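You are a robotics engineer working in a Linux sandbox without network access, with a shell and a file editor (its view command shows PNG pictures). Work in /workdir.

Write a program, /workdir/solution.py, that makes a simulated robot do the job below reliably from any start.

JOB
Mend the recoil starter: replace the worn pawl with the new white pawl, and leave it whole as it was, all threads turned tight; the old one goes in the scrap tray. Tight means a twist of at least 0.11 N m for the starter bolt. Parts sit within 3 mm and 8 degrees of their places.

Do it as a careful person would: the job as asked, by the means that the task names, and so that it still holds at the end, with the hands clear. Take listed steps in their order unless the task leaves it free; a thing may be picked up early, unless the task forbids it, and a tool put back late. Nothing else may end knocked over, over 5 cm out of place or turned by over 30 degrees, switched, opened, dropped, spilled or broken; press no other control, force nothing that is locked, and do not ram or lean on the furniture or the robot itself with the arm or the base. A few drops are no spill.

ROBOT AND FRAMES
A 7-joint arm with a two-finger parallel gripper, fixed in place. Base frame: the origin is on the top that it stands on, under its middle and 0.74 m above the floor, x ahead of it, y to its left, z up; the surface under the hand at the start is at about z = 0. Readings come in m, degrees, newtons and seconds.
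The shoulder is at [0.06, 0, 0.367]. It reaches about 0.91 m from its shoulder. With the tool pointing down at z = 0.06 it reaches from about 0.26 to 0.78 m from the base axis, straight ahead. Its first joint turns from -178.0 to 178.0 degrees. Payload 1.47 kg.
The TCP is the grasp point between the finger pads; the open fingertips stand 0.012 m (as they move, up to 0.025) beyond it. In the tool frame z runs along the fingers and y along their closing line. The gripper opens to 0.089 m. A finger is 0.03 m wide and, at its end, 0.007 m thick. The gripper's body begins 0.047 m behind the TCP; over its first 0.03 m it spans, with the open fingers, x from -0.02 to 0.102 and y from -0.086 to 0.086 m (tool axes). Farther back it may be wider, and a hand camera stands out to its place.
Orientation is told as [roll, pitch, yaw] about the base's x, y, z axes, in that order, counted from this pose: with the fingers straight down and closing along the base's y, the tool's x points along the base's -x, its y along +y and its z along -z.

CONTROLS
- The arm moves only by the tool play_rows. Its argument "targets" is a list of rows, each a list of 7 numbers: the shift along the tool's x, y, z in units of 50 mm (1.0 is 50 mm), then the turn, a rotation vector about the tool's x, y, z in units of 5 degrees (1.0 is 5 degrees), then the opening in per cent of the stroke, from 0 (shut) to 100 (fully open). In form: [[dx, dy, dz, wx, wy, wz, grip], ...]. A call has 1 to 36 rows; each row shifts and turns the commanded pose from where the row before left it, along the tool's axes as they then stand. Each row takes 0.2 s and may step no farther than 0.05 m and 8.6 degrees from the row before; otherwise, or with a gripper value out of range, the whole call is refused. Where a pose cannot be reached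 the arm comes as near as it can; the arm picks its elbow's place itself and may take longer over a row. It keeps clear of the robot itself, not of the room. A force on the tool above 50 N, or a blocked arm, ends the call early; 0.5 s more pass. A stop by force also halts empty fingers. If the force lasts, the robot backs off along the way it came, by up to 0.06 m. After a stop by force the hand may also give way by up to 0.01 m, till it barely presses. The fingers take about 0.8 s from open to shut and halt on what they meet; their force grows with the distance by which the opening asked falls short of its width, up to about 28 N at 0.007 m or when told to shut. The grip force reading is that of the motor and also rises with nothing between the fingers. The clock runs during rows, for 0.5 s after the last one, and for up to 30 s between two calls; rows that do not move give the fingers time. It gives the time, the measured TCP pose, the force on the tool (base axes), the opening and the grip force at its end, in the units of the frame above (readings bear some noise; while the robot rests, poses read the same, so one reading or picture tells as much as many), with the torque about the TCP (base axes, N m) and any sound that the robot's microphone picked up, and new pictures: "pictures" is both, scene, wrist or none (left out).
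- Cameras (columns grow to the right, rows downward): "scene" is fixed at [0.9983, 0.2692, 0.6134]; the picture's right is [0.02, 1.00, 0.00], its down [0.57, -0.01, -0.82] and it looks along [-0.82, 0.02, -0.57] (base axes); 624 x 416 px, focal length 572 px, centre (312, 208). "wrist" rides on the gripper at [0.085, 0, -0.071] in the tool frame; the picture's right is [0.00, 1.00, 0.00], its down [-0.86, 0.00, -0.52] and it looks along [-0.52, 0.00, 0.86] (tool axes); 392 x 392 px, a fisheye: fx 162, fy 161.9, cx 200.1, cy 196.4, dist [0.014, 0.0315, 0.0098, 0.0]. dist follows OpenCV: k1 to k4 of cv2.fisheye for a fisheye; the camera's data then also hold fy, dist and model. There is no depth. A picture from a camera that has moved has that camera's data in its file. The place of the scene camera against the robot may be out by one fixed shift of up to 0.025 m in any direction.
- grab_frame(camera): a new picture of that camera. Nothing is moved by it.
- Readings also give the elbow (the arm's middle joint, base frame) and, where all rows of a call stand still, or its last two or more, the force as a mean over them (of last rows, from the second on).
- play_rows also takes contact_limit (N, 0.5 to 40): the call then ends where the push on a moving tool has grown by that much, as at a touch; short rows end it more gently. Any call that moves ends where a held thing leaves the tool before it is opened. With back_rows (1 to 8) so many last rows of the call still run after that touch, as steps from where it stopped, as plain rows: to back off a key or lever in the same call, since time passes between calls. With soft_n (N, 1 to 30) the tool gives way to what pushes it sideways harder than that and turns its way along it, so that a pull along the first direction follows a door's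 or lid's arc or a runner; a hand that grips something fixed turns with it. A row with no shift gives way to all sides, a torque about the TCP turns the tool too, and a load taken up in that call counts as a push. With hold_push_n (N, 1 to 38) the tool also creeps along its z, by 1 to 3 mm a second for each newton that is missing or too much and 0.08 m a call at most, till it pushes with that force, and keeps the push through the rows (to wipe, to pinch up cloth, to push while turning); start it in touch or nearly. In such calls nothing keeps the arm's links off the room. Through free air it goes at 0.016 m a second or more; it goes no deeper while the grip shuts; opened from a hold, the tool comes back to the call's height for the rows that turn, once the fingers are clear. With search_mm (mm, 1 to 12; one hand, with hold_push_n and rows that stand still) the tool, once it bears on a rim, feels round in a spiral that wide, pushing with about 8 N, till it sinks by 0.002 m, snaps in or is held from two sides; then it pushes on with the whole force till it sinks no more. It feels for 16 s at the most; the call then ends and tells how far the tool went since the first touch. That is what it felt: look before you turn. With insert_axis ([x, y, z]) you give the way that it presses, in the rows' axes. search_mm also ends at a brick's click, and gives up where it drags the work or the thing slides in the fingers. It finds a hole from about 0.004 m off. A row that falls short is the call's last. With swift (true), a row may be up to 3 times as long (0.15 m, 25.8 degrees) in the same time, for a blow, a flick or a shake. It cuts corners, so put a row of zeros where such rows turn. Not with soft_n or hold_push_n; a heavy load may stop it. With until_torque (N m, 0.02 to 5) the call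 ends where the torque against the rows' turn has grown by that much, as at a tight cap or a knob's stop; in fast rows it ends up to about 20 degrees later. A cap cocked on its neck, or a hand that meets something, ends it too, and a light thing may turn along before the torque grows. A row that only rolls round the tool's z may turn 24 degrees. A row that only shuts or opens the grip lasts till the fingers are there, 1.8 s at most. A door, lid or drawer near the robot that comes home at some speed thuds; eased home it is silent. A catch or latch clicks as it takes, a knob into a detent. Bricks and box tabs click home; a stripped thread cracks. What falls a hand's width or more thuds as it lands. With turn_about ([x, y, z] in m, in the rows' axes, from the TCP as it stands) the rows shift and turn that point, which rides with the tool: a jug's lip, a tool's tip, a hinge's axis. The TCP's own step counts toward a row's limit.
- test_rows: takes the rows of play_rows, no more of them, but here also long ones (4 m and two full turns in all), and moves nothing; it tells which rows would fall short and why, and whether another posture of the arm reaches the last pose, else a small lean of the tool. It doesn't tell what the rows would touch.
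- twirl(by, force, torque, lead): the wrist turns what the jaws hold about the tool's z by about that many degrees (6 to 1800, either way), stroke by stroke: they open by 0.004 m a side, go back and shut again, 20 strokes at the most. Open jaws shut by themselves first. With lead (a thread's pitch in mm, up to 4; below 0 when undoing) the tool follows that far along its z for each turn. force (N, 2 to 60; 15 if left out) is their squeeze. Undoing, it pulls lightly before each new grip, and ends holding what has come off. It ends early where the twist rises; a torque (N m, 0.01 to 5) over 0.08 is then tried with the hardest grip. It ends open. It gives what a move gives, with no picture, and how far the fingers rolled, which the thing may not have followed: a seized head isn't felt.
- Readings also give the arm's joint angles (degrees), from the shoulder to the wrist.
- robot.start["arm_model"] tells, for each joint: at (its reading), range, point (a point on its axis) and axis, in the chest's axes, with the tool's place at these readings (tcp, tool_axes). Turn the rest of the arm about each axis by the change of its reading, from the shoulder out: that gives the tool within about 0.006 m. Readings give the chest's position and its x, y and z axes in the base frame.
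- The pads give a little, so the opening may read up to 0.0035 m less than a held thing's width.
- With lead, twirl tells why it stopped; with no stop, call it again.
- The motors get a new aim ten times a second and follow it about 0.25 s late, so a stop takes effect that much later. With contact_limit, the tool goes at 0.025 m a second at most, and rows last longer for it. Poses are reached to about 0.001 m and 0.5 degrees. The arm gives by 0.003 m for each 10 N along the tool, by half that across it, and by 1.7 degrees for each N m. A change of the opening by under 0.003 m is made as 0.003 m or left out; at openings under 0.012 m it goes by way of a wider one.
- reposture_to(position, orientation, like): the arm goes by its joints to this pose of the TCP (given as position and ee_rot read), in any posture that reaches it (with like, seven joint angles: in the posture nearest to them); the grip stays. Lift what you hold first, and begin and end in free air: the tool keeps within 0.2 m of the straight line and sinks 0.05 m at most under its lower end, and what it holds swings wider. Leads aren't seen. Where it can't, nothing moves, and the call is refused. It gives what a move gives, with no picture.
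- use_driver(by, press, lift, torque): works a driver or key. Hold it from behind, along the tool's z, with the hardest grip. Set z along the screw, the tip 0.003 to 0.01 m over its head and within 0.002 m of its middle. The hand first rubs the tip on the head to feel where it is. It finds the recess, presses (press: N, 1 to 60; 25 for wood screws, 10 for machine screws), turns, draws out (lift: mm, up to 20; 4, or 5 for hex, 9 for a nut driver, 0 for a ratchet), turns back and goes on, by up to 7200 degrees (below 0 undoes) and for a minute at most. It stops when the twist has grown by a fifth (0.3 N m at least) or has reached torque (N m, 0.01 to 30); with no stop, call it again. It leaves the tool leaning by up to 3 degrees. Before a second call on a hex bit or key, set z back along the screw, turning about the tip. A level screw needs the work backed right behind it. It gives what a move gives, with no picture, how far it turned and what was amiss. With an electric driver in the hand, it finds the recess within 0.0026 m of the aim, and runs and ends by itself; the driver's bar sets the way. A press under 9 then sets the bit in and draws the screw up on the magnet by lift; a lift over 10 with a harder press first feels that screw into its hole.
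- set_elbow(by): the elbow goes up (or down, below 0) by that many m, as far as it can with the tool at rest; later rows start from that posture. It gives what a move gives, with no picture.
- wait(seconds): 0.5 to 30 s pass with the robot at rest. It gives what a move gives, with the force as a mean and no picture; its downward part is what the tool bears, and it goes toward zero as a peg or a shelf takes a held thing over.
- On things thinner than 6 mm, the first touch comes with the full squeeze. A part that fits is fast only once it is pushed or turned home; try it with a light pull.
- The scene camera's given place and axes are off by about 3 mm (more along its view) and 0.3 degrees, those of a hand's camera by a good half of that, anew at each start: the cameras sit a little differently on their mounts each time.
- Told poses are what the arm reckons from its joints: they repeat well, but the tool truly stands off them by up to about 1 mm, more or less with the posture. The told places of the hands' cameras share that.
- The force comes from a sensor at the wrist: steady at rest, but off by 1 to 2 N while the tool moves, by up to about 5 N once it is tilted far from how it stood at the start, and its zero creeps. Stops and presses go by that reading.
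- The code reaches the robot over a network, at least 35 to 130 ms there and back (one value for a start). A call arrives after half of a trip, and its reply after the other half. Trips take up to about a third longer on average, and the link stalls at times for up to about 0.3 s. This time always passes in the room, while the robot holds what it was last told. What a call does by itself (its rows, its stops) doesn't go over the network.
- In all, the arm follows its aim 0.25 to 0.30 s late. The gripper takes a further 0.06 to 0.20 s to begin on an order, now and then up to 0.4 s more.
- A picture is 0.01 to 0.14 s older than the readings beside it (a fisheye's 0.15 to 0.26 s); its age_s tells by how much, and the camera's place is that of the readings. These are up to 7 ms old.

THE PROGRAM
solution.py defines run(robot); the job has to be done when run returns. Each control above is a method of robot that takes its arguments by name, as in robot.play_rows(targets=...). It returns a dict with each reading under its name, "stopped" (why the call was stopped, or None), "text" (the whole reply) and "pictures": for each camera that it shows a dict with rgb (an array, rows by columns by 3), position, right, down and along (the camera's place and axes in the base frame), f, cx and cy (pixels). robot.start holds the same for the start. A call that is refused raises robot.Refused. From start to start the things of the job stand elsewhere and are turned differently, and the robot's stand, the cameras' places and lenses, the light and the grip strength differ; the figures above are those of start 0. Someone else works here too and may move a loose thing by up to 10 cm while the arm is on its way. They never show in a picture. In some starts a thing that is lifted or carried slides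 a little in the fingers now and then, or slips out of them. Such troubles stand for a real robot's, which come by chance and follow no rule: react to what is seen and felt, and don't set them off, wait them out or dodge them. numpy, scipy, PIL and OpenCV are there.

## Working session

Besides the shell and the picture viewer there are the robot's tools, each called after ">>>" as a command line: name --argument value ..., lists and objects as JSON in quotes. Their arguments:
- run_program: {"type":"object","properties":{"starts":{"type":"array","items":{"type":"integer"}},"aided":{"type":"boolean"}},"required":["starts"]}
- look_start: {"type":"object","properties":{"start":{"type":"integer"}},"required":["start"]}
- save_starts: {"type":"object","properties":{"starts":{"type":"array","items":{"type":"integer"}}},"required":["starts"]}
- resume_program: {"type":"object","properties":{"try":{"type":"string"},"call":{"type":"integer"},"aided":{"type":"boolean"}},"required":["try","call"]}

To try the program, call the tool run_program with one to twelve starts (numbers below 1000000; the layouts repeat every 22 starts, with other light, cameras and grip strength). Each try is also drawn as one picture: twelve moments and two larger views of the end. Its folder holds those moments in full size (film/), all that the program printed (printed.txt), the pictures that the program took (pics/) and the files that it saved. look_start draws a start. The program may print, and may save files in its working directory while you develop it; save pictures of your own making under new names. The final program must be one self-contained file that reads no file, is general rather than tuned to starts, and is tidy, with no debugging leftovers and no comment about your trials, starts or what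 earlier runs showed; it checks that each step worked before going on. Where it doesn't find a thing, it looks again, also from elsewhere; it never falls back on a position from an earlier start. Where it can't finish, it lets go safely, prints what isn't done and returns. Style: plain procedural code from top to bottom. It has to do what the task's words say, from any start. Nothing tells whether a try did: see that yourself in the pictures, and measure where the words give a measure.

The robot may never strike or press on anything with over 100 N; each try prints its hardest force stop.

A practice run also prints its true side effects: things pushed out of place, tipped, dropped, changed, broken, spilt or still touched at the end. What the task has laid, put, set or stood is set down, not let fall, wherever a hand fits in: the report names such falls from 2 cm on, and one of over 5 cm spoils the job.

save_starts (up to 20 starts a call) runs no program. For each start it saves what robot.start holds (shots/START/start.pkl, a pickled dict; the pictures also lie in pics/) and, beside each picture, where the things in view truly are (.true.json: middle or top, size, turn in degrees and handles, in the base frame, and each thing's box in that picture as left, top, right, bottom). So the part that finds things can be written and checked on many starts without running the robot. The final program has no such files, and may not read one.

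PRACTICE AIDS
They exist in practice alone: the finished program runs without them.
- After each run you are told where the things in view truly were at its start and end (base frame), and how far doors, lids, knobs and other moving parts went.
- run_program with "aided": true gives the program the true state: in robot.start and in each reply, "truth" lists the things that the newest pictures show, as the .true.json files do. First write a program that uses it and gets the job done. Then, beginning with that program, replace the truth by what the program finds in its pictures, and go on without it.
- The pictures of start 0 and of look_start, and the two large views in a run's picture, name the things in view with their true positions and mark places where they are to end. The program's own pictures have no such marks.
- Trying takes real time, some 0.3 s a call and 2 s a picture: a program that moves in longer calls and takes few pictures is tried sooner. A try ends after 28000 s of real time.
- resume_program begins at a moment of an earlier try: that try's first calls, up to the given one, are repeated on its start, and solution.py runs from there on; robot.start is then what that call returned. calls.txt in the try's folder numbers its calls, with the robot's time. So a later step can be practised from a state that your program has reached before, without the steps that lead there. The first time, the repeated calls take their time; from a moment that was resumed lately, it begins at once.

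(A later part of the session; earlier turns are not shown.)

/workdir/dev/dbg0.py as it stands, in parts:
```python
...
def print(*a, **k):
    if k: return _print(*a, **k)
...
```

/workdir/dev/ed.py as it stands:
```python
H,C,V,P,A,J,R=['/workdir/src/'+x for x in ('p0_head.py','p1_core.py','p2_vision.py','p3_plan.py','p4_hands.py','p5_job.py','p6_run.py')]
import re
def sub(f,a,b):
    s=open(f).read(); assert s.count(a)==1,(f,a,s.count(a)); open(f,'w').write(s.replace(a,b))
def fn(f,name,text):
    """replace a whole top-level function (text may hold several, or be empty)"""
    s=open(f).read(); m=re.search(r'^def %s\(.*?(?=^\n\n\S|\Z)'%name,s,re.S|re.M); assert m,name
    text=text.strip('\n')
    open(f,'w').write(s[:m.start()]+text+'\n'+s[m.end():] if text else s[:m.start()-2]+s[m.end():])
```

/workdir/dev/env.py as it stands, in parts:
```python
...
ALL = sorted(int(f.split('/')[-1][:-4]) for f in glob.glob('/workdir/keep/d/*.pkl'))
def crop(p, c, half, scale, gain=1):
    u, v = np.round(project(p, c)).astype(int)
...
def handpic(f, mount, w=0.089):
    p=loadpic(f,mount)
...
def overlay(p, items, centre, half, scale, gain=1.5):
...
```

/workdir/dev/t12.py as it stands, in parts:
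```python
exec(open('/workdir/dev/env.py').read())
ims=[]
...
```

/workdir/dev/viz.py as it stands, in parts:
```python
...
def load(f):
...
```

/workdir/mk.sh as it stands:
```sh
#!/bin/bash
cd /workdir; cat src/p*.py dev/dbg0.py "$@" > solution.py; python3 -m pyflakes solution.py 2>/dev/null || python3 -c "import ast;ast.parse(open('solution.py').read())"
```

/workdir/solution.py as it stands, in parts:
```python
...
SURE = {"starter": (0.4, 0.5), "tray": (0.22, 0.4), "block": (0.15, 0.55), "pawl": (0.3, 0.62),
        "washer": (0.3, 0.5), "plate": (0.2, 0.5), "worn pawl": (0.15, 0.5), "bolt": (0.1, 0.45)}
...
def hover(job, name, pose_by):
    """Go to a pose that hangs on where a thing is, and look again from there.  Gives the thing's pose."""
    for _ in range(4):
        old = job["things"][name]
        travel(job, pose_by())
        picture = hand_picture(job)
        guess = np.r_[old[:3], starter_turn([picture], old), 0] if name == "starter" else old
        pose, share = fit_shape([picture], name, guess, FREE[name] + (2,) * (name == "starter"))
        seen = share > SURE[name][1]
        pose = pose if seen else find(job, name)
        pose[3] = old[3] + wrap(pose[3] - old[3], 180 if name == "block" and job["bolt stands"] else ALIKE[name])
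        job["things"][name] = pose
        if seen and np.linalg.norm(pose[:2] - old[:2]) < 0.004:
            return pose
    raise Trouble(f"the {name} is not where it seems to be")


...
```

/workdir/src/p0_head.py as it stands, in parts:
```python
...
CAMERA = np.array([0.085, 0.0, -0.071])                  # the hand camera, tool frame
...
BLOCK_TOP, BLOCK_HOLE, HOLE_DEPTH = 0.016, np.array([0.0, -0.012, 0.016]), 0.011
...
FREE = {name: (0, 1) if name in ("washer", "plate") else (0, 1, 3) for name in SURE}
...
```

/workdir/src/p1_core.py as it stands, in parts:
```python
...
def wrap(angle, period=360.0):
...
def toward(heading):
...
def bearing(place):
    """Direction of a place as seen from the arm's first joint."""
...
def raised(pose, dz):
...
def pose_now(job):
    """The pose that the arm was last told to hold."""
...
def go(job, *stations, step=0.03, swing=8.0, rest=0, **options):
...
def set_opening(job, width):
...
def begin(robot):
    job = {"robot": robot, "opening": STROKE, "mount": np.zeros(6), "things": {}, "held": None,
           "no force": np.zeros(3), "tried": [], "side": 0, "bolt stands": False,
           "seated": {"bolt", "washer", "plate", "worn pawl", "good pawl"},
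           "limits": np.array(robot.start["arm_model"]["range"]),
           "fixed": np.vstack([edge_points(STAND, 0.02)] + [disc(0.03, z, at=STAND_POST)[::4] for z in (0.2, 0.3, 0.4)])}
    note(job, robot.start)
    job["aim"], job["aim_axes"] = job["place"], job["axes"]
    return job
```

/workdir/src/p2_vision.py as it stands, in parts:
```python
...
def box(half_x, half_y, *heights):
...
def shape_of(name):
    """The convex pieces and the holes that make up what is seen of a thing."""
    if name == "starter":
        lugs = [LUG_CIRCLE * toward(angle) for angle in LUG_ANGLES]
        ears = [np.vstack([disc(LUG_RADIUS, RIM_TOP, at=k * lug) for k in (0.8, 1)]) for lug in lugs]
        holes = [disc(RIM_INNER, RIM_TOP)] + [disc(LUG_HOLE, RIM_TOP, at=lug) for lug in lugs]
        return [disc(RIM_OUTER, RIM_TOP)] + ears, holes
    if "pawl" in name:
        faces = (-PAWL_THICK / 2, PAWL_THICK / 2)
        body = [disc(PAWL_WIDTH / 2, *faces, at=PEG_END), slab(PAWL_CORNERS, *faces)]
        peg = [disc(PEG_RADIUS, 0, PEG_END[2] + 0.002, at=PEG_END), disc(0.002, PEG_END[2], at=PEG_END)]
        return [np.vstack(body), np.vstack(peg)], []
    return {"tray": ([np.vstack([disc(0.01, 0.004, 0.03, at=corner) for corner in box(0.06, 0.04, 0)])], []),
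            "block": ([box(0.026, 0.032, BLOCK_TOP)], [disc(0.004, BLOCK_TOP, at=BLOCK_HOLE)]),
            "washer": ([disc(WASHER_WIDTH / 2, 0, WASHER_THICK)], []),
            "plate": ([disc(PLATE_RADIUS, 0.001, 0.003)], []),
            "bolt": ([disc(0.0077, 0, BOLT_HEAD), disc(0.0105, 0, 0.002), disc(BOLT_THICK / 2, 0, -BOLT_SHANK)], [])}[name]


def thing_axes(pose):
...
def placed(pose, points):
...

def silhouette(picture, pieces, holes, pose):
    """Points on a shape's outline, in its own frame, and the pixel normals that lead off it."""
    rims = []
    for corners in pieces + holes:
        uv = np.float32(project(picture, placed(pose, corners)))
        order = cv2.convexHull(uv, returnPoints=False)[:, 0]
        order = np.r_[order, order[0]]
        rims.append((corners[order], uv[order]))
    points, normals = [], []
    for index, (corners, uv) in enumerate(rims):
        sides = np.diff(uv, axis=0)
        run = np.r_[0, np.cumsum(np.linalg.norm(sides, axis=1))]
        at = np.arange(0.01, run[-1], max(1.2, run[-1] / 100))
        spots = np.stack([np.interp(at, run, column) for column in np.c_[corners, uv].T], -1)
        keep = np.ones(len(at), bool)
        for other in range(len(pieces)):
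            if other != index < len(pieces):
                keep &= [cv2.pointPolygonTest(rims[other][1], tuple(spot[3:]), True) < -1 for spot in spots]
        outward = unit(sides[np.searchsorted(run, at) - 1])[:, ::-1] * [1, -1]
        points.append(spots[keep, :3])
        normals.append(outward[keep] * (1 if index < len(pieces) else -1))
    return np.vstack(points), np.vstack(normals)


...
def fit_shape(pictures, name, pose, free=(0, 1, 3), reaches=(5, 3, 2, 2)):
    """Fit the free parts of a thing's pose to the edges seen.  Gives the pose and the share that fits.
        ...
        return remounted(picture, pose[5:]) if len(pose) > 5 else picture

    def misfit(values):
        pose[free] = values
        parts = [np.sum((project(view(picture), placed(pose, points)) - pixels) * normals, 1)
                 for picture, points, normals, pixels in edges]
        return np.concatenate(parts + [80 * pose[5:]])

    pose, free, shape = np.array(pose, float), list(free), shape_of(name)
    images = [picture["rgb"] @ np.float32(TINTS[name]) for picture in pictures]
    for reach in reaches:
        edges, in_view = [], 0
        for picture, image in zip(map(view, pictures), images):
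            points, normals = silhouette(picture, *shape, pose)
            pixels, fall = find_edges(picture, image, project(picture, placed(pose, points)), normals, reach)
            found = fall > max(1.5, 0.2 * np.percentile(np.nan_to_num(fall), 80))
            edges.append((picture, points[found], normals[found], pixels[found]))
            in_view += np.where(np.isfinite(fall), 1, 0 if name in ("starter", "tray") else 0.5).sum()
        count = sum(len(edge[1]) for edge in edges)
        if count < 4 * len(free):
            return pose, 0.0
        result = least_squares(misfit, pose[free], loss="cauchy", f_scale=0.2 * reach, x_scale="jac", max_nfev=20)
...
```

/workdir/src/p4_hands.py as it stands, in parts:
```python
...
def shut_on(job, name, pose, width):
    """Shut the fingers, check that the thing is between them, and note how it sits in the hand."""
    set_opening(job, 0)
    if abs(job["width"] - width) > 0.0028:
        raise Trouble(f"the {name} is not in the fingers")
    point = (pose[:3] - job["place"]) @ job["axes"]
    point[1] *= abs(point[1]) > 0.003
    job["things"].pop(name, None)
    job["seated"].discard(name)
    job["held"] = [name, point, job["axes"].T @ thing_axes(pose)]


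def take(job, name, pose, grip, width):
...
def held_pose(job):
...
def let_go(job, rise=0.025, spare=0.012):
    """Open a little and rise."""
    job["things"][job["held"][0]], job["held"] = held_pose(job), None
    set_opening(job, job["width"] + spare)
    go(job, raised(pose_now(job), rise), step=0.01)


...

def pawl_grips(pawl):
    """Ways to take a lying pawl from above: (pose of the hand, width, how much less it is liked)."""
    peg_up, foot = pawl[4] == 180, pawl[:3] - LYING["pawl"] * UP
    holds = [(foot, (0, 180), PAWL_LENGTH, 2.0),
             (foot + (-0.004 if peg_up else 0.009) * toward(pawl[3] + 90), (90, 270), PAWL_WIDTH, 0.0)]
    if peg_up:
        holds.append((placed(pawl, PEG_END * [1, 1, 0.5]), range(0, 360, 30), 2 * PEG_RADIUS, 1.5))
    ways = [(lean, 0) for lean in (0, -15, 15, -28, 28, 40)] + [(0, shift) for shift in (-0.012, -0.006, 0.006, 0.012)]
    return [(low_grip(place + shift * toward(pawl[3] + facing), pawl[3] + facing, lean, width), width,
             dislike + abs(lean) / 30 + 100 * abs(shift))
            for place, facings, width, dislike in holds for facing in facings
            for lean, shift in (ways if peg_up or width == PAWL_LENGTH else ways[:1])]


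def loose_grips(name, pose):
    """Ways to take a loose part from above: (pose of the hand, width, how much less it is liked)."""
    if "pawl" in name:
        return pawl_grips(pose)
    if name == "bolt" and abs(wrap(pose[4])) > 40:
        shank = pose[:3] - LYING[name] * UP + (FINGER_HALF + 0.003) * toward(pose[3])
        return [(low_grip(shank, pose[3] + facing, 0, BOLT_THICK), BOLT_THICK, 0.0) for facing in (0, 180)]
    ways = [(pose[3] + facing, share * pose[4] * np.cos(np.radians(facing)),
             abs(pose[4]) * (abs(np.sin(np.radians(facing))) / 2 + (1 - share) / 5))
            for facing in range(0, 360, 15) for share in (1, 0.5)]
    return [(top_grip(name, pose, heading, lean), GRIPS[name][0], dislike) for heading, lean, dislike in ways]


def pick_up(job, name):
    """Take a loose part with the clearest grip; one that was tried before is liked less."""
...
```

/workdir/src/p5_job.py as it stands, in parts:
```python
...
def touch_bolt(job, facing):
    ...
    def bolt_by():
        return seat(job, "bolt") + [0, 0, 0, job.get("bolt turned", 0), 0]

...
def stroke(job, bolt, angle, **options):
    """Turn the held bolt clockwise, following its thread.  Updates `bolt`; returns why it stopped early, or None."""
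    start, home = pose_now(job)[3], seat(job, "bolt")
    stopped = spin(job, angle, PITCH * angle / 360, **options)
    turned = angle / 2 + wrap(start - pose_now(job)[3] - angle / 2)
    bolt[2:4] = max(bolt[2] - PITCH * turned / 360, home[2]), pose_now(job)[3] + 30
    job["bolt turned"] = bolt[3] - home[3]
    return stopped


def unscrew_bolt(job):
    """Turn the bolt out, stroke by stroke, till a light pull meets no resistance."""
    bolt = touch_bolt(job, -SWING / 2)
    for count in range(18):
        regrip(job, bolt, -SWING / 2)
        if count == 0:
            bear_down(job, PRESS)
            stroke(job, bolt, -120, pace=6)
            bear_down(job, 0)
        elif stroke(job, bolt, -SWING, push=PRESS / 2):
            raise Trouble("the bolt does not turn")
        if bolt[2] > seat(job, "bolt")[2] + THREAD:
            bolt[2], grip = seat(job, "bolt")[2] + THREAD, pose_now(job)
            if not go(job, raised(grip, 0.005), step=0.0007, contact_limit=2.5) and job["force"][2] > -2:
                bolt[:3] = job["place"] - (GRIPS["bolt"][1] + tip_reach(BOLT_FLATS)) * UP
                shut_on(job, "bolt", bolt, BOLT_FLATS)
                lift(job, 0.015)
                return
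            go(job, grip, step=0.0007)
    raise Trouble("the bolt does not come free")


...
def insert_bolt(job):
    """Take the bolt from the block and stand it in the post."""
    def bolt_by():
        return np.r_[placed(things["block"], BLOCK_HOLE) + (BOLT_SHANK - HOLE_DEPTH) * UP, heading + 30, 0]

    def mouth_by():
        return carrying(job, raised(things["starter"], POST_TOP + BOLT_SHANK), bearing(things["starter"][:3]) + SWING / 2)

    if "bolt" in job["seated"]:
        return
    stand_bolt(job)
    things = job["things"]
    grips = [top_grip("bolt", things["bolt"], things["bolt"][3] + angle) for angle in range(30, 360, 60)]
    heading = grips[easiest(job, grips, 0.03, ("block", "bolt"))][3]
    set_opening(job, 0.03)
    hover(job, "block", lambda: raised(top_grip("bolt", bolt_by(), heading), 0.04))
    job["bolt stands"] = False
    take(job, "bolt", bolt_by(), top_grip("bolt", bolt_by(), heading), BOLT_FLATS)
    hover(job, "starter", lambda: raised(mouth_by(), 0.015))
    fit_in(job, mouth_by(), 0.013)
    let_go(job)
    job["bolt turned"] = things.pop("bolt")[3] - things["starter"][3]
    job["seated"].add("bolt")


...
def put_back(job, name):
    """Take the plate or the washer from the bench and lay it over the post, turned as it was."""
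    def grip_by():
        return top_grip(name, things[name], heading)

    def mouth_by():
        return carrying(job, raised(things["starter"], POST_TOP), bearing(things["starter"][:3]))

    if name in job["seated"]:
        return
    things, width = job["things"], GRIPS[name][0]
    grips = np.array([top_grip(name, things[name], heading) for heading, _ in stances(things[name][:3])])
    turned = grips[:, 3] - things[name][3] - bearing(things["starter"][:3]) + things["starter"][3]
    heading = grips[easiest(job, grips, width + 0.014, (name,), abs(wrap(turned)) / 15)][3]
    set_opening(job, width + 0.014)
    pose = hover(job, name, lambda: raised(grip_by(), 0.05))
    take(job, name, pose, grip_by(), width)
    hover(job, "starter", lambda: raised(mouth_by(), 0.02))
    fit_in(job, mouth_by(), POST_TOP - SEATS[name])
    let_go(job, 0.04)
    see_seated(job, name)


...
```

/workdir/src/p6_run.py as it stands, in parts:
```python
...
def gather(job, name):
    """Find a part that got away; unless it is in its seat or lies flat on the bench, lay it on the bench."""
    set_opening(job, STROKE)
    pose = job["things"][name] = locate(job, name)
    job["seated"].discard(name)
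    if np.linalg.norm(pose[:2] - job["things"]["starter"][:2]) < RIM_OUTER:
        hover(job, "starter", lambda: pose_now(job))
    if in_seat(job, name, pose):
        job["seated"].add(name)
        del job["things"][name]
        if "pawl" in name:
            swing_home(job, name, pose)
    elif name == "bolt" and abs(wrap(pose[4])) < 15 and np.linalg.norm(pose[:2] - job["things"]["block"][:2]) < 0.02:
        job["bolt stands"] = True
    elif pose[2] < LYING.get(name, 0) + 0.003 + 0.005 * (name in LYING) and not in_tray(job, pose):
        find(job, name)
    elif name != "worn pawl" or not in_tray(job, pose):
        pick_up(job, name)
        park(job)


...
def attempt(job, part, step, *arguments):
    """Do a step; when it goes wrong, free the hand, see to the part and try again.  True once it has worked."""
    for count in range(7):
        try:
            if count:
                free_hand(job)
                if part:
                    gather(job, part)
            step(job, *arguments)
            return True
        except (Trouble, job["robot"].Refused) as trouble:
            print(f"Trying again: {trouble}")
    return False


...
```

```bash
cd /workdir && ./lg 026_start3 'hover block' 'ZZZ' 190 | grep -v "set_opening\| play" | head -90; ls runs/026_start3/*.pkl | tr '\n' ' '
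```

```text
#115 hover block <lambda>
 H bolt [ 0.0792 0.273 0.0634 130.7543 -0.0865] [([0.079, 0.272, 0.056], -109.0, 1)]
 H bolt [ 0.0784 0.2775 0.0634 130.7543 -0.0865] [([0.079, 0.277, 0.056], -109.0, 1)]
#121 find block
 H bolt [ 0.1621 0.2594 0.0694 -153.7455 0.2372] [([0.163, 0.259, 0.062], -34.0, 0)]
#123 recognise block . [ 0.0778 0.2652 0. 176.3916 0. ] 0.1400
 = recognise [ 0.0778 0.2599 0. 176.4597 0. ]
 = find [ 0.0778 0.2599 0. 176.4597 0. ]
 H bolt [ 0.0787 0.2725 0.0628 131.0542 0.0502] [([0.079, 0.272, 0.056], -109.0, 0)]
 H bolt [ 0.0781 0.2781 0.0627 131.0542 0.0502] [([0.078, 0.277, 0.055], -109.0, 0)]
#128 find block
 H bolt [ 0.1616 0.2602 0.0688 -153.9458 0.1005] [([0.162, 0.26, 0.061], -34.0, 0)]
#130 recognise block . [ 0.0775 0.2656 0. 176.4806 0. ] 0.1400
 = recognise [ 0.0776 0.2598 0. 176.4213 0. ]
 = find [ 0.0776 0.2598 0. 176.4213 0. ]
PRINT Trying again: the block is not where it seems to be
#130 free_hand
#131 park
#131 set_down [ 0.572 0.224 0.0401 23.6294 -0.015 ]
#135 let_go
#138 gather bolt
#139 locate bolt
#145 spot_fallen bolt . [ 0.5718 0.2225 0.01 53.4544 0.1869]
 T starter bolt [0.57, 0.223, 0.017] 173.0 0 [0.0, 0.034]
 = spot_fallen ([ 0.5704 0.2226 0.0218 -14.8535 0.8493], 0.7777)
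 = locate [ 0.5704 0.2226 0.0218 -14.8535 0.8493]
#148 take bolt [ 0.5704 0.2226 0.0218 -14.8535 0.8493] [ 0.57 0.2227 0.052 -14.8535 0.8493] 0.0140
#148 come_down bolt [ 0.57 0.2227 0.052 -14.8535 0.8493]
#149 shut_on bolt [ 0.5704 0.2226 0.0218 -14.8535 0.8493] 0.0140
#151 park
#151 set_down [ 0.5713 0.2237 0.0401 23.6294 0.8493]
#154 let_go
#156 find bolt 23.5497
#158 recognise bolt . [ 0.572 0.2236 0.01 23.5497 0.7491] 0.1400
#166 recognise bolt . [0.528 0.146 0.01 0. 0. ] 0.1400
#170 recognise bolt . [0.57 0.224 0.01 0. 0. ] 0.1400
#178 recognise bolt . [ 0.594 -0.094 0.01 0. 0. ] 0.1400
#180 recognise bolt . [0.528 0.146 0.01 0. 0. ] 0.1400
 = recognise [ 0.5781 0.2327 0.01 45.9261 73.5 ]
#182 recognise bolt . [ 0.5781 0.2327 0.01 45.9261 73.5 ] 0.1400
#191 recognise bolt . [0.528 0.146 0.01 0. 0. ] 0.1400
 = recognise [ 0.5783 0.233 0.01 41.6053 73.5 ]
#195 recognise bolt . [ 0.5783 0.233 0.01 41.6053 73.5 ] 0.1400
PRINT Trying again: the bolt is not to be seen
#195 free_hand
#196 gather bolt
#197 locate bolt
#203 spot_fallen bolt . [ 0.5783 0.233 0.01 41.6053 73.5 ]
 T starter bolt [0.572, 0.223, 0.017] -148.0 0 [0.0, 0.034]
 = spot_fallen ([0.5713 0.2229 0.022 0.1074 3.1203], 0.7812)
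 = locate [0.5713 0.2229 0.022 0.1074 3.1203]
#207 take bolt [0.5713 0.2229 0.022 0.1074 3.1203] [ 0.5698 0.2225 0.0521 15.1074 3.014 ] 0.0140
#207 come_down bolt [ 0.5698 0.2225 0.0521 15.1074 3.014 ]
#208 shut_on bolt [0.5713 0.2229 0.022 0.1074 3.1203] 0.0140
#210 park
#210 set_down [ 0.5708 0.2235 0.04 23.6294 3.014 ]
#213 let_go
#215 find bolt 8.8022
#217 recognise bolt . [0.573 0.2244 0.01 8.8022 3.3394] 0.1400
#225 recognise bolt . [ 0.448 -0.046 0.01 0. 0. ] 0.1400
#227 recognise bolt . [ 0.504 -0.064 0.01 0. 0. ] 0.1400
#230 recognise bolt . [0.576 0.226 0.01 0. 0. ] 0.1400
#232 recognise bolt . [0.522 0.13 0.01 0. 0. ] 0.1400
#240 recognise bolt . [ 0.594 -0.094 0.01 0. 0. ] 0.1400
#242 recognise bolt . [0.528 0.146 0.01 0. 0. ] 0.1400
 = recognise [ 0.5784 0.2338 0.01 49.9833 73.5 ]
#244 recognise bolt . [ 0.5784 0.2338 0.01 49.9833 73.5 ] 0.1400
#246 recognise bolt . [0.578 0.226 0.01 0. 0. ] 0.1400
#254 recognise bolt . [ 0.38 -0.02 0.01 0. 0. ] 0.1400
#257 recognise bolt . [0.528 0.146 0.01 0. 0. ] 0.1400
PRINT Trying again: the bolt is not to be seen
#257 free_hand
#258 gather bolt
#259 locate bolt
#265 spot_fallen bolt . [ 0.5784 0.2338 0.01 49.9833 73.5 ]
 T starter bolt [0.572, 0.224, 0.017] -125.0 0 [0.0, 0.034]
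 = spot_fallen ([ 0.5718 0.2237 0.0219 -9.2376 2.4329], 0.8265)
 = locate [ 0.5718 0.2237 0.0219 -9.2376 2.4329]
#269 take bolt [ 0.5718 0.2237 0.0219 -9.2376 2.4329] [ 0.5709 0.2244 0.0521 320.7624 2.107 ] 0.0140
#269 come_down bolt [ 0.5709 0.2244 0.0521 320.7624 2.107 ]
#270 shut_on bolt [ 0.5718 0.2237 0.0219 -9.2376 2.4329] 0.0140
#272 park
#272 set_down [ 0.5712 0.2237 0.0401 23.6294 2.107 ]
#275 let_go
#277 find bolt 53.5586
#279 recognise bolt . [ 0.5728 0.2237 0.01 53.5586 2.4692] 0.1400
#287 recognise bolt . [0.57 0.226 0.01 0. 0. ] 0.1400
#290 recognise bolt . [0.528 0.146 0.01 0. 0. ] 0.1400
#298 recognise bolt . [ 0.596 -0.096 0.01 0. 0. ] 0.1400
#301 recognise bolt . [0.528 0.146 0.01 0. 0. ] 0.1400
runs/026_start3/fall_145.pkl runs/026_start3/fall_203.pkl runs/026_start3/fall_265.pkl runs/026_start3/fall_322.pkl runs/026_start3/fall_365.pkl runs/026_start3/fall_371.pkl runs/026_start3/fall_377.pkl runs/026_start3/fall_383.pkl runs/026_start3/fall_489.pkl runs/026_start3/job_0.pkl runs/026_start3/job_25.pkl runs/026_start3/job_543.pkl runs/026_start3/job_58.pkl 
```

```bash
cd /workdir && grep -n -B14 -A22 "PRINT Trying" runs/026_start0/log.txt | sed 's/ q \[[^]]*\]//; s/: the force on the tool changed.*//; s/  */ /g' | cut -c1-170
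```

```text
28- = find [ 0.3324 0.4755 0.006 241.5051 180. ]
29-#29 choose_station pawl
30- #30 set_opening 54.3 [0.4151, 0.4768, 0.099] [-179.6 0. ] err [0.1 0.2 0. ] F [0.1, 0.1, 0.1] M 0.0 w 0.0194 
31- #31 play 61.5 [0.321, 0.481, 0.0983] [-58.5 -0. ] err [-0.7 -0.2 -0.6] F [-0.1, 0.0, -0.1] M 0.0 w 0.0194 
32- #32 play[8] 63.3 [0.3217, 0.4812, 0.0731] [-58.5 0. ] err [-0.1 -0. -0.5] F [0.2, 0.4, -0.1] M 0.0 w 0.0194 
33-#33 take pawl [ 0.3324 0.4755 0.006 241.5051 180. ] [ 0.3218 0.4812 0.0387 301.5051 0. ] 0.0070
34-#33 come_down pawl [ 0.3218 0.4812 0.0387 301.5051 0. ]
35- #34 play[4] 67.1 [0.3217, 0.4814, 0.0382] [-58.5 0. ] err [-0.1 0.1 -0.4] F [-0.2, 0.3, 0.3] M 0.0 w 0.0194 
36-#34 shut_on pawl [ 0.3324 0.4755 0.006 241.5051 180. ] 0.0070
37- #35 set_opening 68.3 [0.3217, 0.4813, 0.0383] [-58.5 0. ] err [-0.1 0. -0.3] F [-0.1, 0.3, 0.3] M 0.0 w 0.0068 
38- #36 play[5] 69.5 [0.321, 0.4819, 0.0538] [-58.5 0. ] err [-0.7 0.5 0.2] F [0.2, 0.0, 0.2] M 0.0 w 0.0068 
39-#36 set_down [ 0.427 0.3321 0.0383 -167.854 0. ]
40- #38 play 78.2 [0.4276, 0.3326, 0.0779] [-167.9 0. ] err [ 0.6 0.5 -0.4] F [-0.1, 0.2, 0.0] M 0.01 w 0.0068 
41- #39 play[8] 79.4 [0.4272, 0.3327, 0.0597] [-167.9 0. ] err [0.1 0.5 0. ] F [0.0, 0.3, 0.2] M 0.01 w 0.0 stopped in row 4: the held thing left the tool; the commanded 
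42:PRINT Trying again: the pawl slipped from the fingers
43-#39 free_hand
44- #40 set_opening 80.4 [0.4269, 0.3327, 0.0596] [-167.9 0. ] err [-0.2 0.5 -0.1] F [0.0, 0.2, 0.1] M 0.01 w 0.008 
45- #41 play[8] 83.4 [0.427, 0.3324, 0.1198] [-167.9 0. ] err [-0.1 0.2 0.1] F [0.0, -0.1, 0.0] M -0.01 w 0.008 
46-#41 gather pawl
47- #42 set_opening 85.0 [0.4268, 0.3325, 0.1198] [-167.9 0. ] err [-0.3 0.3 0.1] F [0.0, -0.1, 0.0] M 0.0 w 0.0885 
48-#42 locate pawl
49- #43 play 87.6 [0.5473, 0.3379, 0.1289] [-171.2 0. ] err [ 0.1 0.2 -0.1] F [0.2, 0.3, 0.1] M 0.01 w 0.0885 
50- #45 play 89.5 [0.4766, 0.3887, 0.1289] [-162.7 -0. ] err [-0.2 -0.1 -0.1] F [-0.3, 0.0, 0.1] M 0.0 w 0.0885 
51- #47 play 91.7 [0.479, 0.3011, 0.1285] [-169.6 0. ] err [-0.2 0.1 -0.4] F [-0.1, -0.1, 0.4] M 0.0 w 0.0885 
52-#48 spot_fallen pawl . [ 0.4182 0.3246 0.0274 132.0051 -179.9132]
53- T white pawl [0.417, 0.332, 0.006] -105.0 90 [0.0, 0.012]
54- = spot_fallen ([ 0.4216 0.3309 0.0065 165.1305 90. ], 0.7778)
55- = locate [ 0.4216 0.3309 0.0065 165.1305 90. ]
56-#48 find pawl
57- #49 play 97.0 [0.5042, 0.3492, 0.105] [-167.5 0. ] err [-0.3 -0.1 -0. ] F [0.0, 0.1, 0.1] M 0.01 w 0.0885 
58- #50 play[8] 98.0 [0.5044, 0.3496, 0.099] [-167.5 0. ] err [-0.2 0.3 -0. ] F [0.2, 0.0, 0.2] M -0.01 w 0.0885 
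59-#51 recognise pawl . [ 0.4216 0.3309 0.0065 165.1305 90. ] 0.1400
60- = recognise [ 0.4222 0.3307 0.006 164.8544 90. ]
61- = find [ 0.4222 0.3307 0.006 164.8544 90. ]
62-#51 find pawl 164.8544
63- #52 play 100.5 [0.5029, 0.3052, 0.0986] [162.4 0. ] err [-0.2 0.2 -0.4] F [0.1, -0.2, -0.1] M 0.0 w 0.0885 
64- #53 play[8] 101.2 [0.5029, 0.3052, 0.0986] [162.4 0. ] err [-0.3 0.3 -0.4] F [0.0, -0.1, -0.1] M 0.0 w 0.0885 
--
324- = see_seated [ 0.2395 0.2313 0.044 412.2958 0. ]
325- T recoil starter [0.244, 0.238, 0.031] 52.0 0 [0.0, 0.061]
326- T guide plate [0.239, 0.232, 0.051] 52.0 0 [0.044, 0.057]
327-STEP put_back washer call 224
328- #225 set_opening 442.5 [0.2706, 0.1521, 0.1193] [112.3 -0. ] err [-0.3 -0.2 0.3] F [0.0, 0.5, 0.1] M 0.01 w 0.0464 
329-#225 hover washer <lambda>
330- #226 play 445.9 [0.3222, 0.3799, 0.1051] [55.5 -0. ] err [ 0.2 -0.5 0.1] F [0.2, 0.4, 0.1] M 0.01 w 0.0464 
331- #227 play[8] 447.9 [0.3222, 0.3801, 0.0748] [55.4 0. ] err [ 0.2 -0.3 0.1] F [-0.1, 0.4, 0.1] M 0.01 w 0.0464 
332- = hover [ 0.322 0.3801 0. 55.4374 0.1999]
333-#228 take washer [ 0.322 0.3801 0. 55.4374 0.1999] [ 0.322 0.3801 0.0247 55.45 0. ] 0.0330
334- #229 play[3] 451.6 [0.3219, 0.3806, 0.0233] [55.4 0. ] err [-0.1 0.4 0.2] F [-0.2, 0.2, 0.8] M 0.01 w 0.0464 stopped in row 14
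335- #230 play 452.4 [0.3219, 0.3807, 0.0257] [55.4 0. ] err [-0.1 0.4 0.3] F [0.1, 0.2, -0.1] M 0.01 w 0.0464 
336-#230 shut_on washer [ 0.322 0.3801 -0.0002 55.4374 0.1999] 0.0330
337- #231 set_opening 453.8 [0.3218, 0.3807, 0.0255] [55.4 0. ] err [-0.2 0.4 0.1] F [0.1, 0.1, 0.0] M 0.01 w 0.0 
338:PRINT Trying again: the washer is not in the fingers
339-#231 free_hand
340- #232 set_opening 454.8 [0.3218, 0.3807, 0.0255] [55.4 0. ] err [-0.2 0.4 0.1] F [0.2, 0.1, 0.0] M 0.01 w 0.008 
341- #233 play[8] 457.9 [0.3216, 0.3803, 0.0855] [55.4 0. ] err [-0.3 0. 0.1] F [-0.1, 0.4, 0.1] M 0.0 w 0.008 
342-#233 gather washer
343- #234 set_opening 459.4 [0.322, 0.3803, 0.0854] [55.4 0. ] err [ 0.1 0. -0. ] F [-0.1, 0.4, -0.1] M 0.0 w 0.0889 
344-#234 locate washer
345- #235 play 461.9 [0.3135, 0.3145, 0.1293] [51.1 -0. ] err [-0.1 0.4 0.3] F [0.2, 0.5, 0.0] M 0.01 w 0.0889 
346- #237 play 463.8 [0.2572, 0.345, 0.1291] [60.3 -0. ] err [-0.1 -0.3 0.1] F [0.2, 0.1, 0.1] M 0.01 w 0.0889 
347- #239 play 465.7 [0.2505, 0.2711, 0.1291] [54.9 0. ] err [-0.1 -0.4 0.1] F [0.1, 0.3, -0.1] M 0.01 w 0.0889 
348-#240 spot_fallen washer . [ 0.322 0.3801 0. 55.4374 0.1999]
349- T brake washer [0.281, 0.464, 0.003] 56.0 0 [0.0, 0.005]
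350- = spot_fallen ([ 0.2806 0.4632 0.0013 117.7193 -2.3433], 0.8916)
351- #241 play 470.7 [0.2835, 0.3896, 0.1297] [60.2 -0. ] err [0.2 0.1 0.6] F [-0.1, 0.5, 0.1] M 0.01 w 0.0889 
352- #243 play 472.6 [0.2267, 0.4235, 0.1291] [68.5 -0. ] err [-0.1 0.3 0.1] F [0.2, 0.2, 0.3] M 0.01 w 0.0889 
353- #245 play 474.5 [0.222, 0.3477, 0.129] [64.9 -0. ] err [-0.1 0.4 -0. ] F [0.1, 0.7, 0.0] M 0.02 w 0.0889 
354-#246 spot_fallen washer . [ 0.2806 0.4632 0.0013 117.7193 -2.3433]
355- T brake washer [0.281, 0.464, 0.003] 56.0 0 [0.0, 0.005]
356- = spot_fallen ([ 0.2804 0.4636 0.0009 -1.241 -1.3785], 0.9692)
357- = locate [ 0.2804 0.4636 0.0009 -1.241 -1.3785]
358-#246 find washer
359- #247 play 479.5 [0.2438, 0.3872, 0.1051] [64.6 -0. ] err [-0.1 0.3 0.1] F [-0.1, 0.4, 0.1] M 0.01 w 0.0889 
360- #248 play[8] 480.5 [0.2436, 0.387, 0.0992] [64.6 -0. ] err [-0.3 0.1 0.2] F [0.2, 0.5, 0.2] M 0.02 w 0.0889 
```

```bash
cd /workdir && cat dev/env.py; ls runs/026_start3/pics | head -50 | tr '\n' ' '; ./lg 026_start3 'hover block' 'find block' 190 | head -20; grep -n "recognise block" -A1 runs/026_start3/log.txt | head
```

```text
import pickle, sys, time, glob, json
exec(''.join(open(f).read() for f in sorted(glob.glob('/workdir/src/p*.py'))))
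from viz import tile
import viz
def data(s): return pickle.load(open('/workdir/keep/d/%d.pkl' % s, 'rb'))
ALL = sorted(int(f.split('/')[-1][:-4]) for f in glob.glob('/workdir/keep/d/*.pkl'))
def crop(p, c, half, scale, gain=1):
    u, v = np.round(project(p, c)).astype(int)
    im = cv2.getRectSubPix(np.ascontiguousarray(p['rgb'][:, :, ::-1]), (2*half+1, 2*half+1), (float(u), float(v)))
    im = cv2.resize(im, None, fx=scale, fy=scale, interpolation=cv2.INTER_CUBIC)
    return cv2.convertScaleAbs(im, alpha=gain), lambda P: (project(p, P) - [u - half, v - half] + 0.5) * scale - 0.5
def loadpic(f, mount=np.zeros(6)):
    p = remounted(viz.load(f), mount); p['clear'] = np.ones(p['rgb'].shape[:2], np.uint8); return p
np.set_printoptions(suppress=True, linewidth=200, precision=4)
def handpic(f, mount, w=0.089):
    p=loadpic(f,mount)
    ax=np.array([p['right'],p['down'],p['along']]).T@np.array([[0,1,0],[-.857,0,-.515],[-.515,0,.857]])
    p['clear']=clear_view(p,p['position']-ax@CAMERA,ax,w); return p
def overlay(p, items, centre, half, scale, gain=1.5):
    im, to = crop(p, centre, half, scale, gain)
    for name, pose, col in items:
        pts,_ = silhouette(p,*shape_of(name),np.array(pose,float))
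        for u in to(placed(np.array(pose,float),pts)): cv2.circle(im,tuple(np.round(u*8).astype(int).tolist()),8,col,-1,cv2.LINE_AA,3)
    return im
000_scene.json 000_scene.png 000_wrist.json 000_wrist.png 002_scene.json 002_scene.png 003_wrist.json 003_wrist.png 006_wrist.json 006_wrist.png 008_wrist.json 008_wrist.png 010_wrist.json 010_wrist.png 013_wrist.json 013_wrist.png 015_wrist.json 015_wrist.png 017_wrist.json 017_wrist.png 020_wrist.json 020_wrist.png 024_wrist.json 024_wrist.png 026_wrist.json 026_wrist.png 030_wrist.json 030_wrist.png 031_scene.json 031_scene.png 035_wrist.json 035_wrist.png 055_wrist.json 055_wrist.png 073_wrist.json 073_wrist.png 078_wrist.json 078_wrist.png 145_wrist.json 145_wrist.png 149_wrist.json 149_wrist.png 151_wrist.json 151_wrist.png 154_wrist.json 154_wrist.png 156_wrist.json 156_wrist.png 159_wrist.json 159_wrist.png #115 hover block <lambda>
 #116 play 244.0 [0.0796, 0.2729, 0.1055] [100.9 -0.3] err [0.1 0.2 0.4] F [-0.6, 0.0, -0.2] M 0.0 w 0.0139 
 #117 play[8] 245.2 [0.0791, 0.273, 0.0935] [100.9 -0.3] err [-0.3 0.3 0.4] F [-0.5, -0.2, -0.2] M 0.0 w 0.0139 
 H bolt [ 0.0792 0.273 0.0634 130.7543 -0.0865] [([0.079, 0.272, 0.056], -109.0, 1)]
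 #119 play 246.8 [0.0783, 0.2775, 0.0935] [100.9 -0.3] err [-0.2 0.2 0.3] F [-0.4, -0.2, -0.4] M 0.0 w 0.0139 
 #120 play[8] 247.6 [0.0783, 0.2775, 0.0935] [100.9 -0.3] err [-0.3 0.3 0.4] F [-0.3, -0.2, -0.4] M 0.0 w 0.0139 
 H bolt [ 0.0784 0.2775 0.0634 130.7543 -0.0865] [([0.079, 0.277, 0.056], -109.0, 1)]
#121 find block
19:#25 recognise block . [0.292 0.232 0.   ] 0.5500
20-   = recognise [  0.0787   0.2606   0.     176.4658   0.    ]
--
145:#123 recognise block . [  0.0778   0.2652   0.     176.3916   0.    ] 0.1400
146-   = recognise [  0.0778   0.2599   0.     176.4597   0.    ]
--
156:#130 recognise block . [  0.0775   0.2656   0.     176.4806   0.    ] 0.1400
157-   = recognise [  0.0776   0.2598   0.     176.4213   0.    ]
```

```bash
cd /workdir && cat > dev/t20.py <<'E'
from env import *
job=pickle.load(open('runs/026_start3/job_58.pkl','rb'))
ims=[]
for n in ('145','149','151'):
    p=handpic('runs/026_start3/pics/%s_wrist.png'%n,job['mount'],.014)
    g=np.array([0.0778,0.2599,0,176.46,0])
    pose,sh=fit_shape([p],'block',job['things']['block'],FREE['block']); print(pose,sh, fit_shape([p],'block',g,FREE['block']))
    ims.append(overlay(p,[('block',g,(0,255,0)),('block',pose,(0,0,255))],g[:3],55,4,1.8))
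    ims.append(crop(p,g[:3],55,4,1.8)[0])
cv2.imwrite('/tmp/a.png',np.vstack([np.hstack(ims[::2]),np.hstack(ims[1::2])]))
E
python3 dev/t20.py
```

```text
[  0.0778   0.2652   0.     176.3687   0.    ] 0.5414925544125461 (array([  0.0778,   0.2652,   0.    , 176.3688,   0.    ]), np.float64(0.5414868193498368))
[  0.0777   0.2658   0.     176.5845   0.    ] 0.49585518822010405 (array([  0.0777,   0.2658,   0.    , 176.5844,   0.    ]), np.float64(0.49585044427127906))
[  0.0778   0.2599   0.     176.4597   0.    ] 0.9568908622157837 (array([  0.0778,   0.2599,   0.    , 176.4597,   0.    ]), np.float64(0.9568907552970572))
```

View /tmp/a.png

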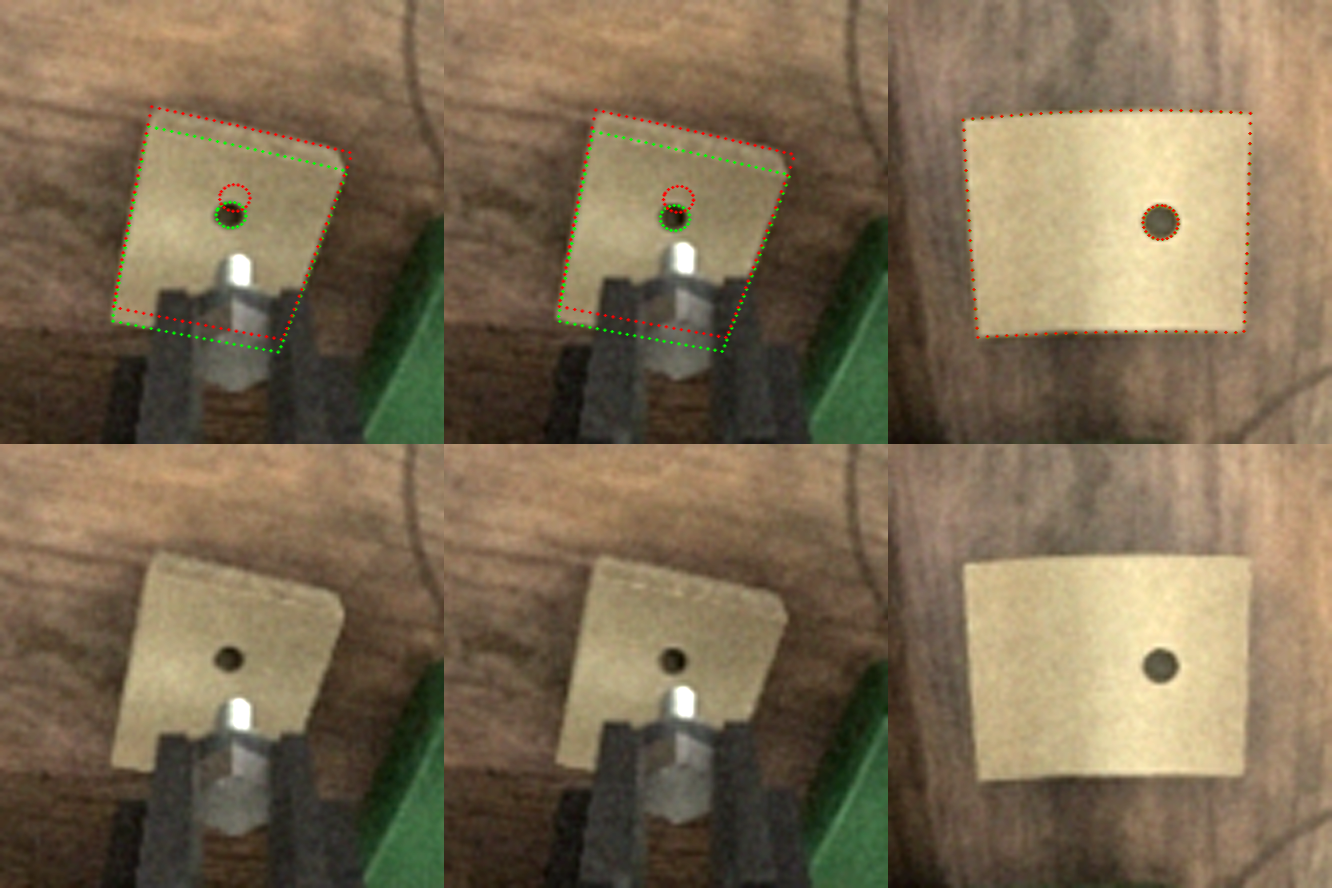

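```bash
cd /workdir && cat > /tmp/x.py <<'E'
exec(open('/workdir/dev/ed.py').read())
sub(V,'[box(0.026, 0.032, BLOCK_TOP)]','[box(0.026, 0.032, 0, BLOCK_TOP)]')
sub(V,'''def silhouette(picture, pieces, holes, pose):
    """Points on a shape's outline, in its own frame, and the pixel normals that lead off it."""
    rims = []
''','''def silhouette(picture, name, pose):
    """Points on a thing's outline, in its own frame, and the pixel normals that lead off it.

    The block's sides may look like its top or like the bench, so only its far edges count.
    """
    (pieces, holes), rims = shape_of(name), []
''')
sub(V,'keep = np.ones(len(at), bool)','keep = (spots[:, 2] > BLOCK_TOP - 0.001) | (name != "block")')
sub(V,'pose, free, shape = np.array(pose, float), list(free), shape_of(name)','pose, free = np.array(pose, float), list(free)')
sub(V,'silhouette(picture, *shape, pose)','silhouette(picture, name, pose)')
sub(C,'"bolt stands": False,\n','"bolt stands": False, "flats": 0.0, "turned": {},\n')
sub(J,'job.get("bolt turned", 0)','job["flats"]')
sub(J,'job["bolt turned"] = bolt[3]','job["flats"] = bolt[3]')
sub(J,'job["bolt turned"] = things','job["flats"] = things')
sub(A,'''    job["held"] = [name, point, job["axes"].T @ thing_axes(pose)]
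''','''    job["held"] = [name, point, job["axes"].T @ thing_axes(pose)]
    job["turned"][name] = job["turned"].get(name, 0) - pose_now(job)[3]
''')
fn(A,'let_go','''
def part_with(job):
    """Note where the held thing is left, and how far the hand has turned it in all."""
    name = job["held"][0]
    job["things"][name], job["held"] = held_pose(job), None
    job["turned"][name] += pose_now(job)[3]


def let_go(job, rise=0.025, spare=0.012):
    """Open a little and rise."""
    part_with(job)
    set_opening(job, job["width"] + spare)
    go(job, raised(pose_now(job), rise), step=0.01)
''')
sub(R,'''        job["things"][job["held"][0]], job["held"] = held_pose(job), None
''','''        part_with(job)
''')
sub(J,'''POST_TOP), bearing(things["starter"][:3]))''','''POST_TOP), -job["turned"][name])''')
sub(J,'''grips[:, 3] - things[name][3] - bearing(things["starter"][:3]) + things["starter"][3]''','''grips[:, 3] - job["turned"][name] - bearing(things["starter"][:3])''')
sub(J,'''        unscrew_bolt(job)
    else:''','''        unscrew_bolt(job)
    elif upright(job["things"]["bolt"]):
        pick_up(job, "bolt")
    else:''')
sub(A,'''def pawl_grips(pawl):''','''def upright(pose):
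    return abs(wrap(pose[4])) < 40


def pawl_grips(pawl):''')
sub(A,'name == "bolt" and abs(wrap(pose[4])) > 40','name == "bolt" and not upright(pose)')
sub(R,'''    elif name == "bolt" and abs(wrap(pose[4])) < 15 and np.linalg.norm(pose[:2] - job["things"]["block"][:2]) < 0.02:
        job["bolt stands"] = True
''','''    elif name == "bolt" and upright(pose):
        return
''')
sub(R,'''                if part:
''','''                if part and (part not in job["seated"] or count % 2 == 0):
''')
sub('/workdir/dev/env.py','silhouette(p,*shape_of(name),','silhouette(p,name,')
E
python3 /tmp/x.py; cat > dev/t21.py <<'E'
from env import *
import re,os
for d in sorted(glob.glob('runs/02[56]_*')):
    job=pickle.load(open(sorted(glob.glob(d+'/job_*.pkl'),key=os.path.getmtime)[1],'rb'))
    b=job['things']['block']; out=[]
    for f in sorted(glob.glob(d+'/pics/*_wrist.png')):
        p=handpic(f,job['mount'],.02)
        ax=np.array([p['right'],p['down'],p['along']]).T@np.array([[0,1,0],[-.857,0,-.515],[-.515,0,.857]])
        tcp=p['position']-ax@CAMERA
        if np.linalg.norm(tcp[:2]-placed(b,BLOCK_HOLE)[:2])<.007 and tcp[2]<.11:
            p=handpic(f,job['mount'],.014 if tcp[2]<.0955 else .03)
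            pose,sh=fit_shape([p],'block',b,FREE['block']); out.append('%.3f %s %.2f'%(tcp[2],np.round((pose-b)[[0,1,3]]*[1000,1000,1],1),sh))
    print(d[5:],*out[:3],sep=' | ')
for s in ALL[:0]: pass
E
python3 dev/t21.py; python3 -c "
import pickle;d=pickle.load(open('/workdir/keep/d/0.pkl','rb'));print(type(d), d.keys() if hasattr(d,'keys') else len(d))"; ls keep/j keep/d
```

```text
025_start10 | 0.093 [-0.3 -0.4 -0. ] 0.77 | 0.097 [-0.3 -0.6  0.1] 0.64
025_start9 | 0.093 [-1.7 -0.2  0.1] 0.77 | 0.097 [-1.7 -0.3  0.3] 0.62
026_start0 | 0.093 [0.  0.4 0.5] 0.77 | 0.097 [0.5 0.2 0.3] 0.59
026_start12 | 0.093 [-0.2 -0.2  0.3] 0.70 | 0.096 [-0.2 -0.3  0.3] 0.59
026_start13 | 0.092 [1.  1.  0.2] 0.70 | 0.096 [ 2.   1.5 -0.1] 0.63
026_start15 | 0.092 [-0.7  0.3  0.4] 0.70 | 0.097 [-1.4  0.2  0.1] 0.63
026_start18 | 0.093 [-0.5 -0.7  0. ] 0.74 | 0.097 [-0.2 -0.6  0.4] 0.59
026_start19 | 0.092 [ 0.  -0.2  0.3] 0.75 | 0.097 [0.8 0.3 0. ] 0.54
026_start3 | 0.093 [-1.3 -1.  -0. ] 0.64 | 0.093 [-1.4 -0.6  0.1] 0.59 | 0.093 [-1.5 -0.5  0.2] 0.64
026_start5 | 0.092 [-0.1 -0.2  0.2] 0.72 | 0.096 [1.  0.7 1. ] 0.64
<class 'dict'> dict_keys(['scene0', 'survey', 'scene1', 'cal', 'mount', 'starter', 'white pawl', 'pawl block', 'T'])
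keep/d:
0.pkl
1.pkl
10.pkl
15.pkl
17.pkl
18.pkl
19.pkl
2.pkl
3.pkl
6.pkl
9.pkl

keep/j:
016_bolt.pkl
018_4_fit.pkl
018_4_ins.pkl
018_4_scrap.pkl
022_10_ready.pkl
s1.pkl
s10.pkl
s13.pkl
s15.pkl
s18.pkl
s19.pkl
s2.pkl
s3.pkl
s5.pkl
s6.pkl
s7.pkl
s9.pkl
```

```bash
cd /workdir && cat > dev/t22.py <<'E'
from env import *
import re,os
rng=np.random.default_rng(0); res=[]
for d in sorted(glob.glob('runs/02[56]_*')):
    job=pickle.load(open(sorted(glob.glob(d+'/job_*.pkl'),key=os.path.getmtime)[1],'rb'))
    b=job['things']['block']; n=0
    for f in sorted(glob.glob(d+'/pics/*_wrist.png')):
        p=handpic(f,job['mount'],.02)
        ax=np.array([p['right'],p['down'],p['along']]).T@np.array([[0,1,0],[-.857,0,-.515],[-.515,0,.857]])
        tcp=p['position']-ax@CAMERA
        if np.linalg.norm(tcp[:2]-placed(b,BLOCK_HOLE)[:2])<.007 and tcp[2]<.11 and n<2:
            n+=1
            p=handpic(f,job['mount'],.014 if tcp[2]<.0955 else .03)
            for k in range(12):
                r=rng.uniform(.008,.08); g=b+np.r_[r*toward(rng.uniform(0,360)),0,0]
                pose,sh=fit_shape([p],'block',g,FREE['block'])
                if np.linalg.norm(pose[:2]-b[:2])>.004: res.append((sh,r,np.linalg.norm(pose[:2]-g[:2])))
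res=np.array(sorted(res)[::-1]); print(len(res),res[:14],np.percentile(res[:,0],[50,90]))
E
python3 dev/t22.py
```

```text
237 [[0.4988 0.0711 0.0023]
 [0.4646 0.0754 0.0035]
 [0.4611 0.0598 0.0046]
 [0.4382 0.0603 0.0041]
 [0.435  0.0782 0.0066]
 [0.43   0.0771 0.0069]
 [0.4297 0.0178 0.0056]
 [0.4281 0.0747 0.0057]
 [0.4268 0.07   0.0033]
 [0.4246 0.0605 0.0044]
 [0.4174 0.0505 0.0029]
 [0.4087 0.0784 0.0028]
 [0.4053 0.0703 0.0013]
 [0.4033 0.014  0.0031]] [0.2432 0.3495]
```

```bash
cd /workdir && cat > /tmp/x.py <<'E'
exec(open('/workdir/dev/ed.py').read())
sub(P,'''    for _ in range(4):
        old = job["things"][name]''','''    for doubt in (0.95, 0.8, 0.65, 0.5):
        old = job["things"][name]''')
sub(P,'seen = share > SURE[name][1]\n','seen = share > doubt * SURE[name][1]\n')
E
python3 /tmp/x.py; echo "DROP.update({'p':.22,'plate':1,'bolt':1,'pawl':1,'washer':1,'worn pawl':1,'seed':0})" > dev/e16.py; ./mk.sh dev/e16.py && cd /tmp && python3 -c "exec(open('/workdir/solution.py').read())" && echo ok
```

```text
ok
```

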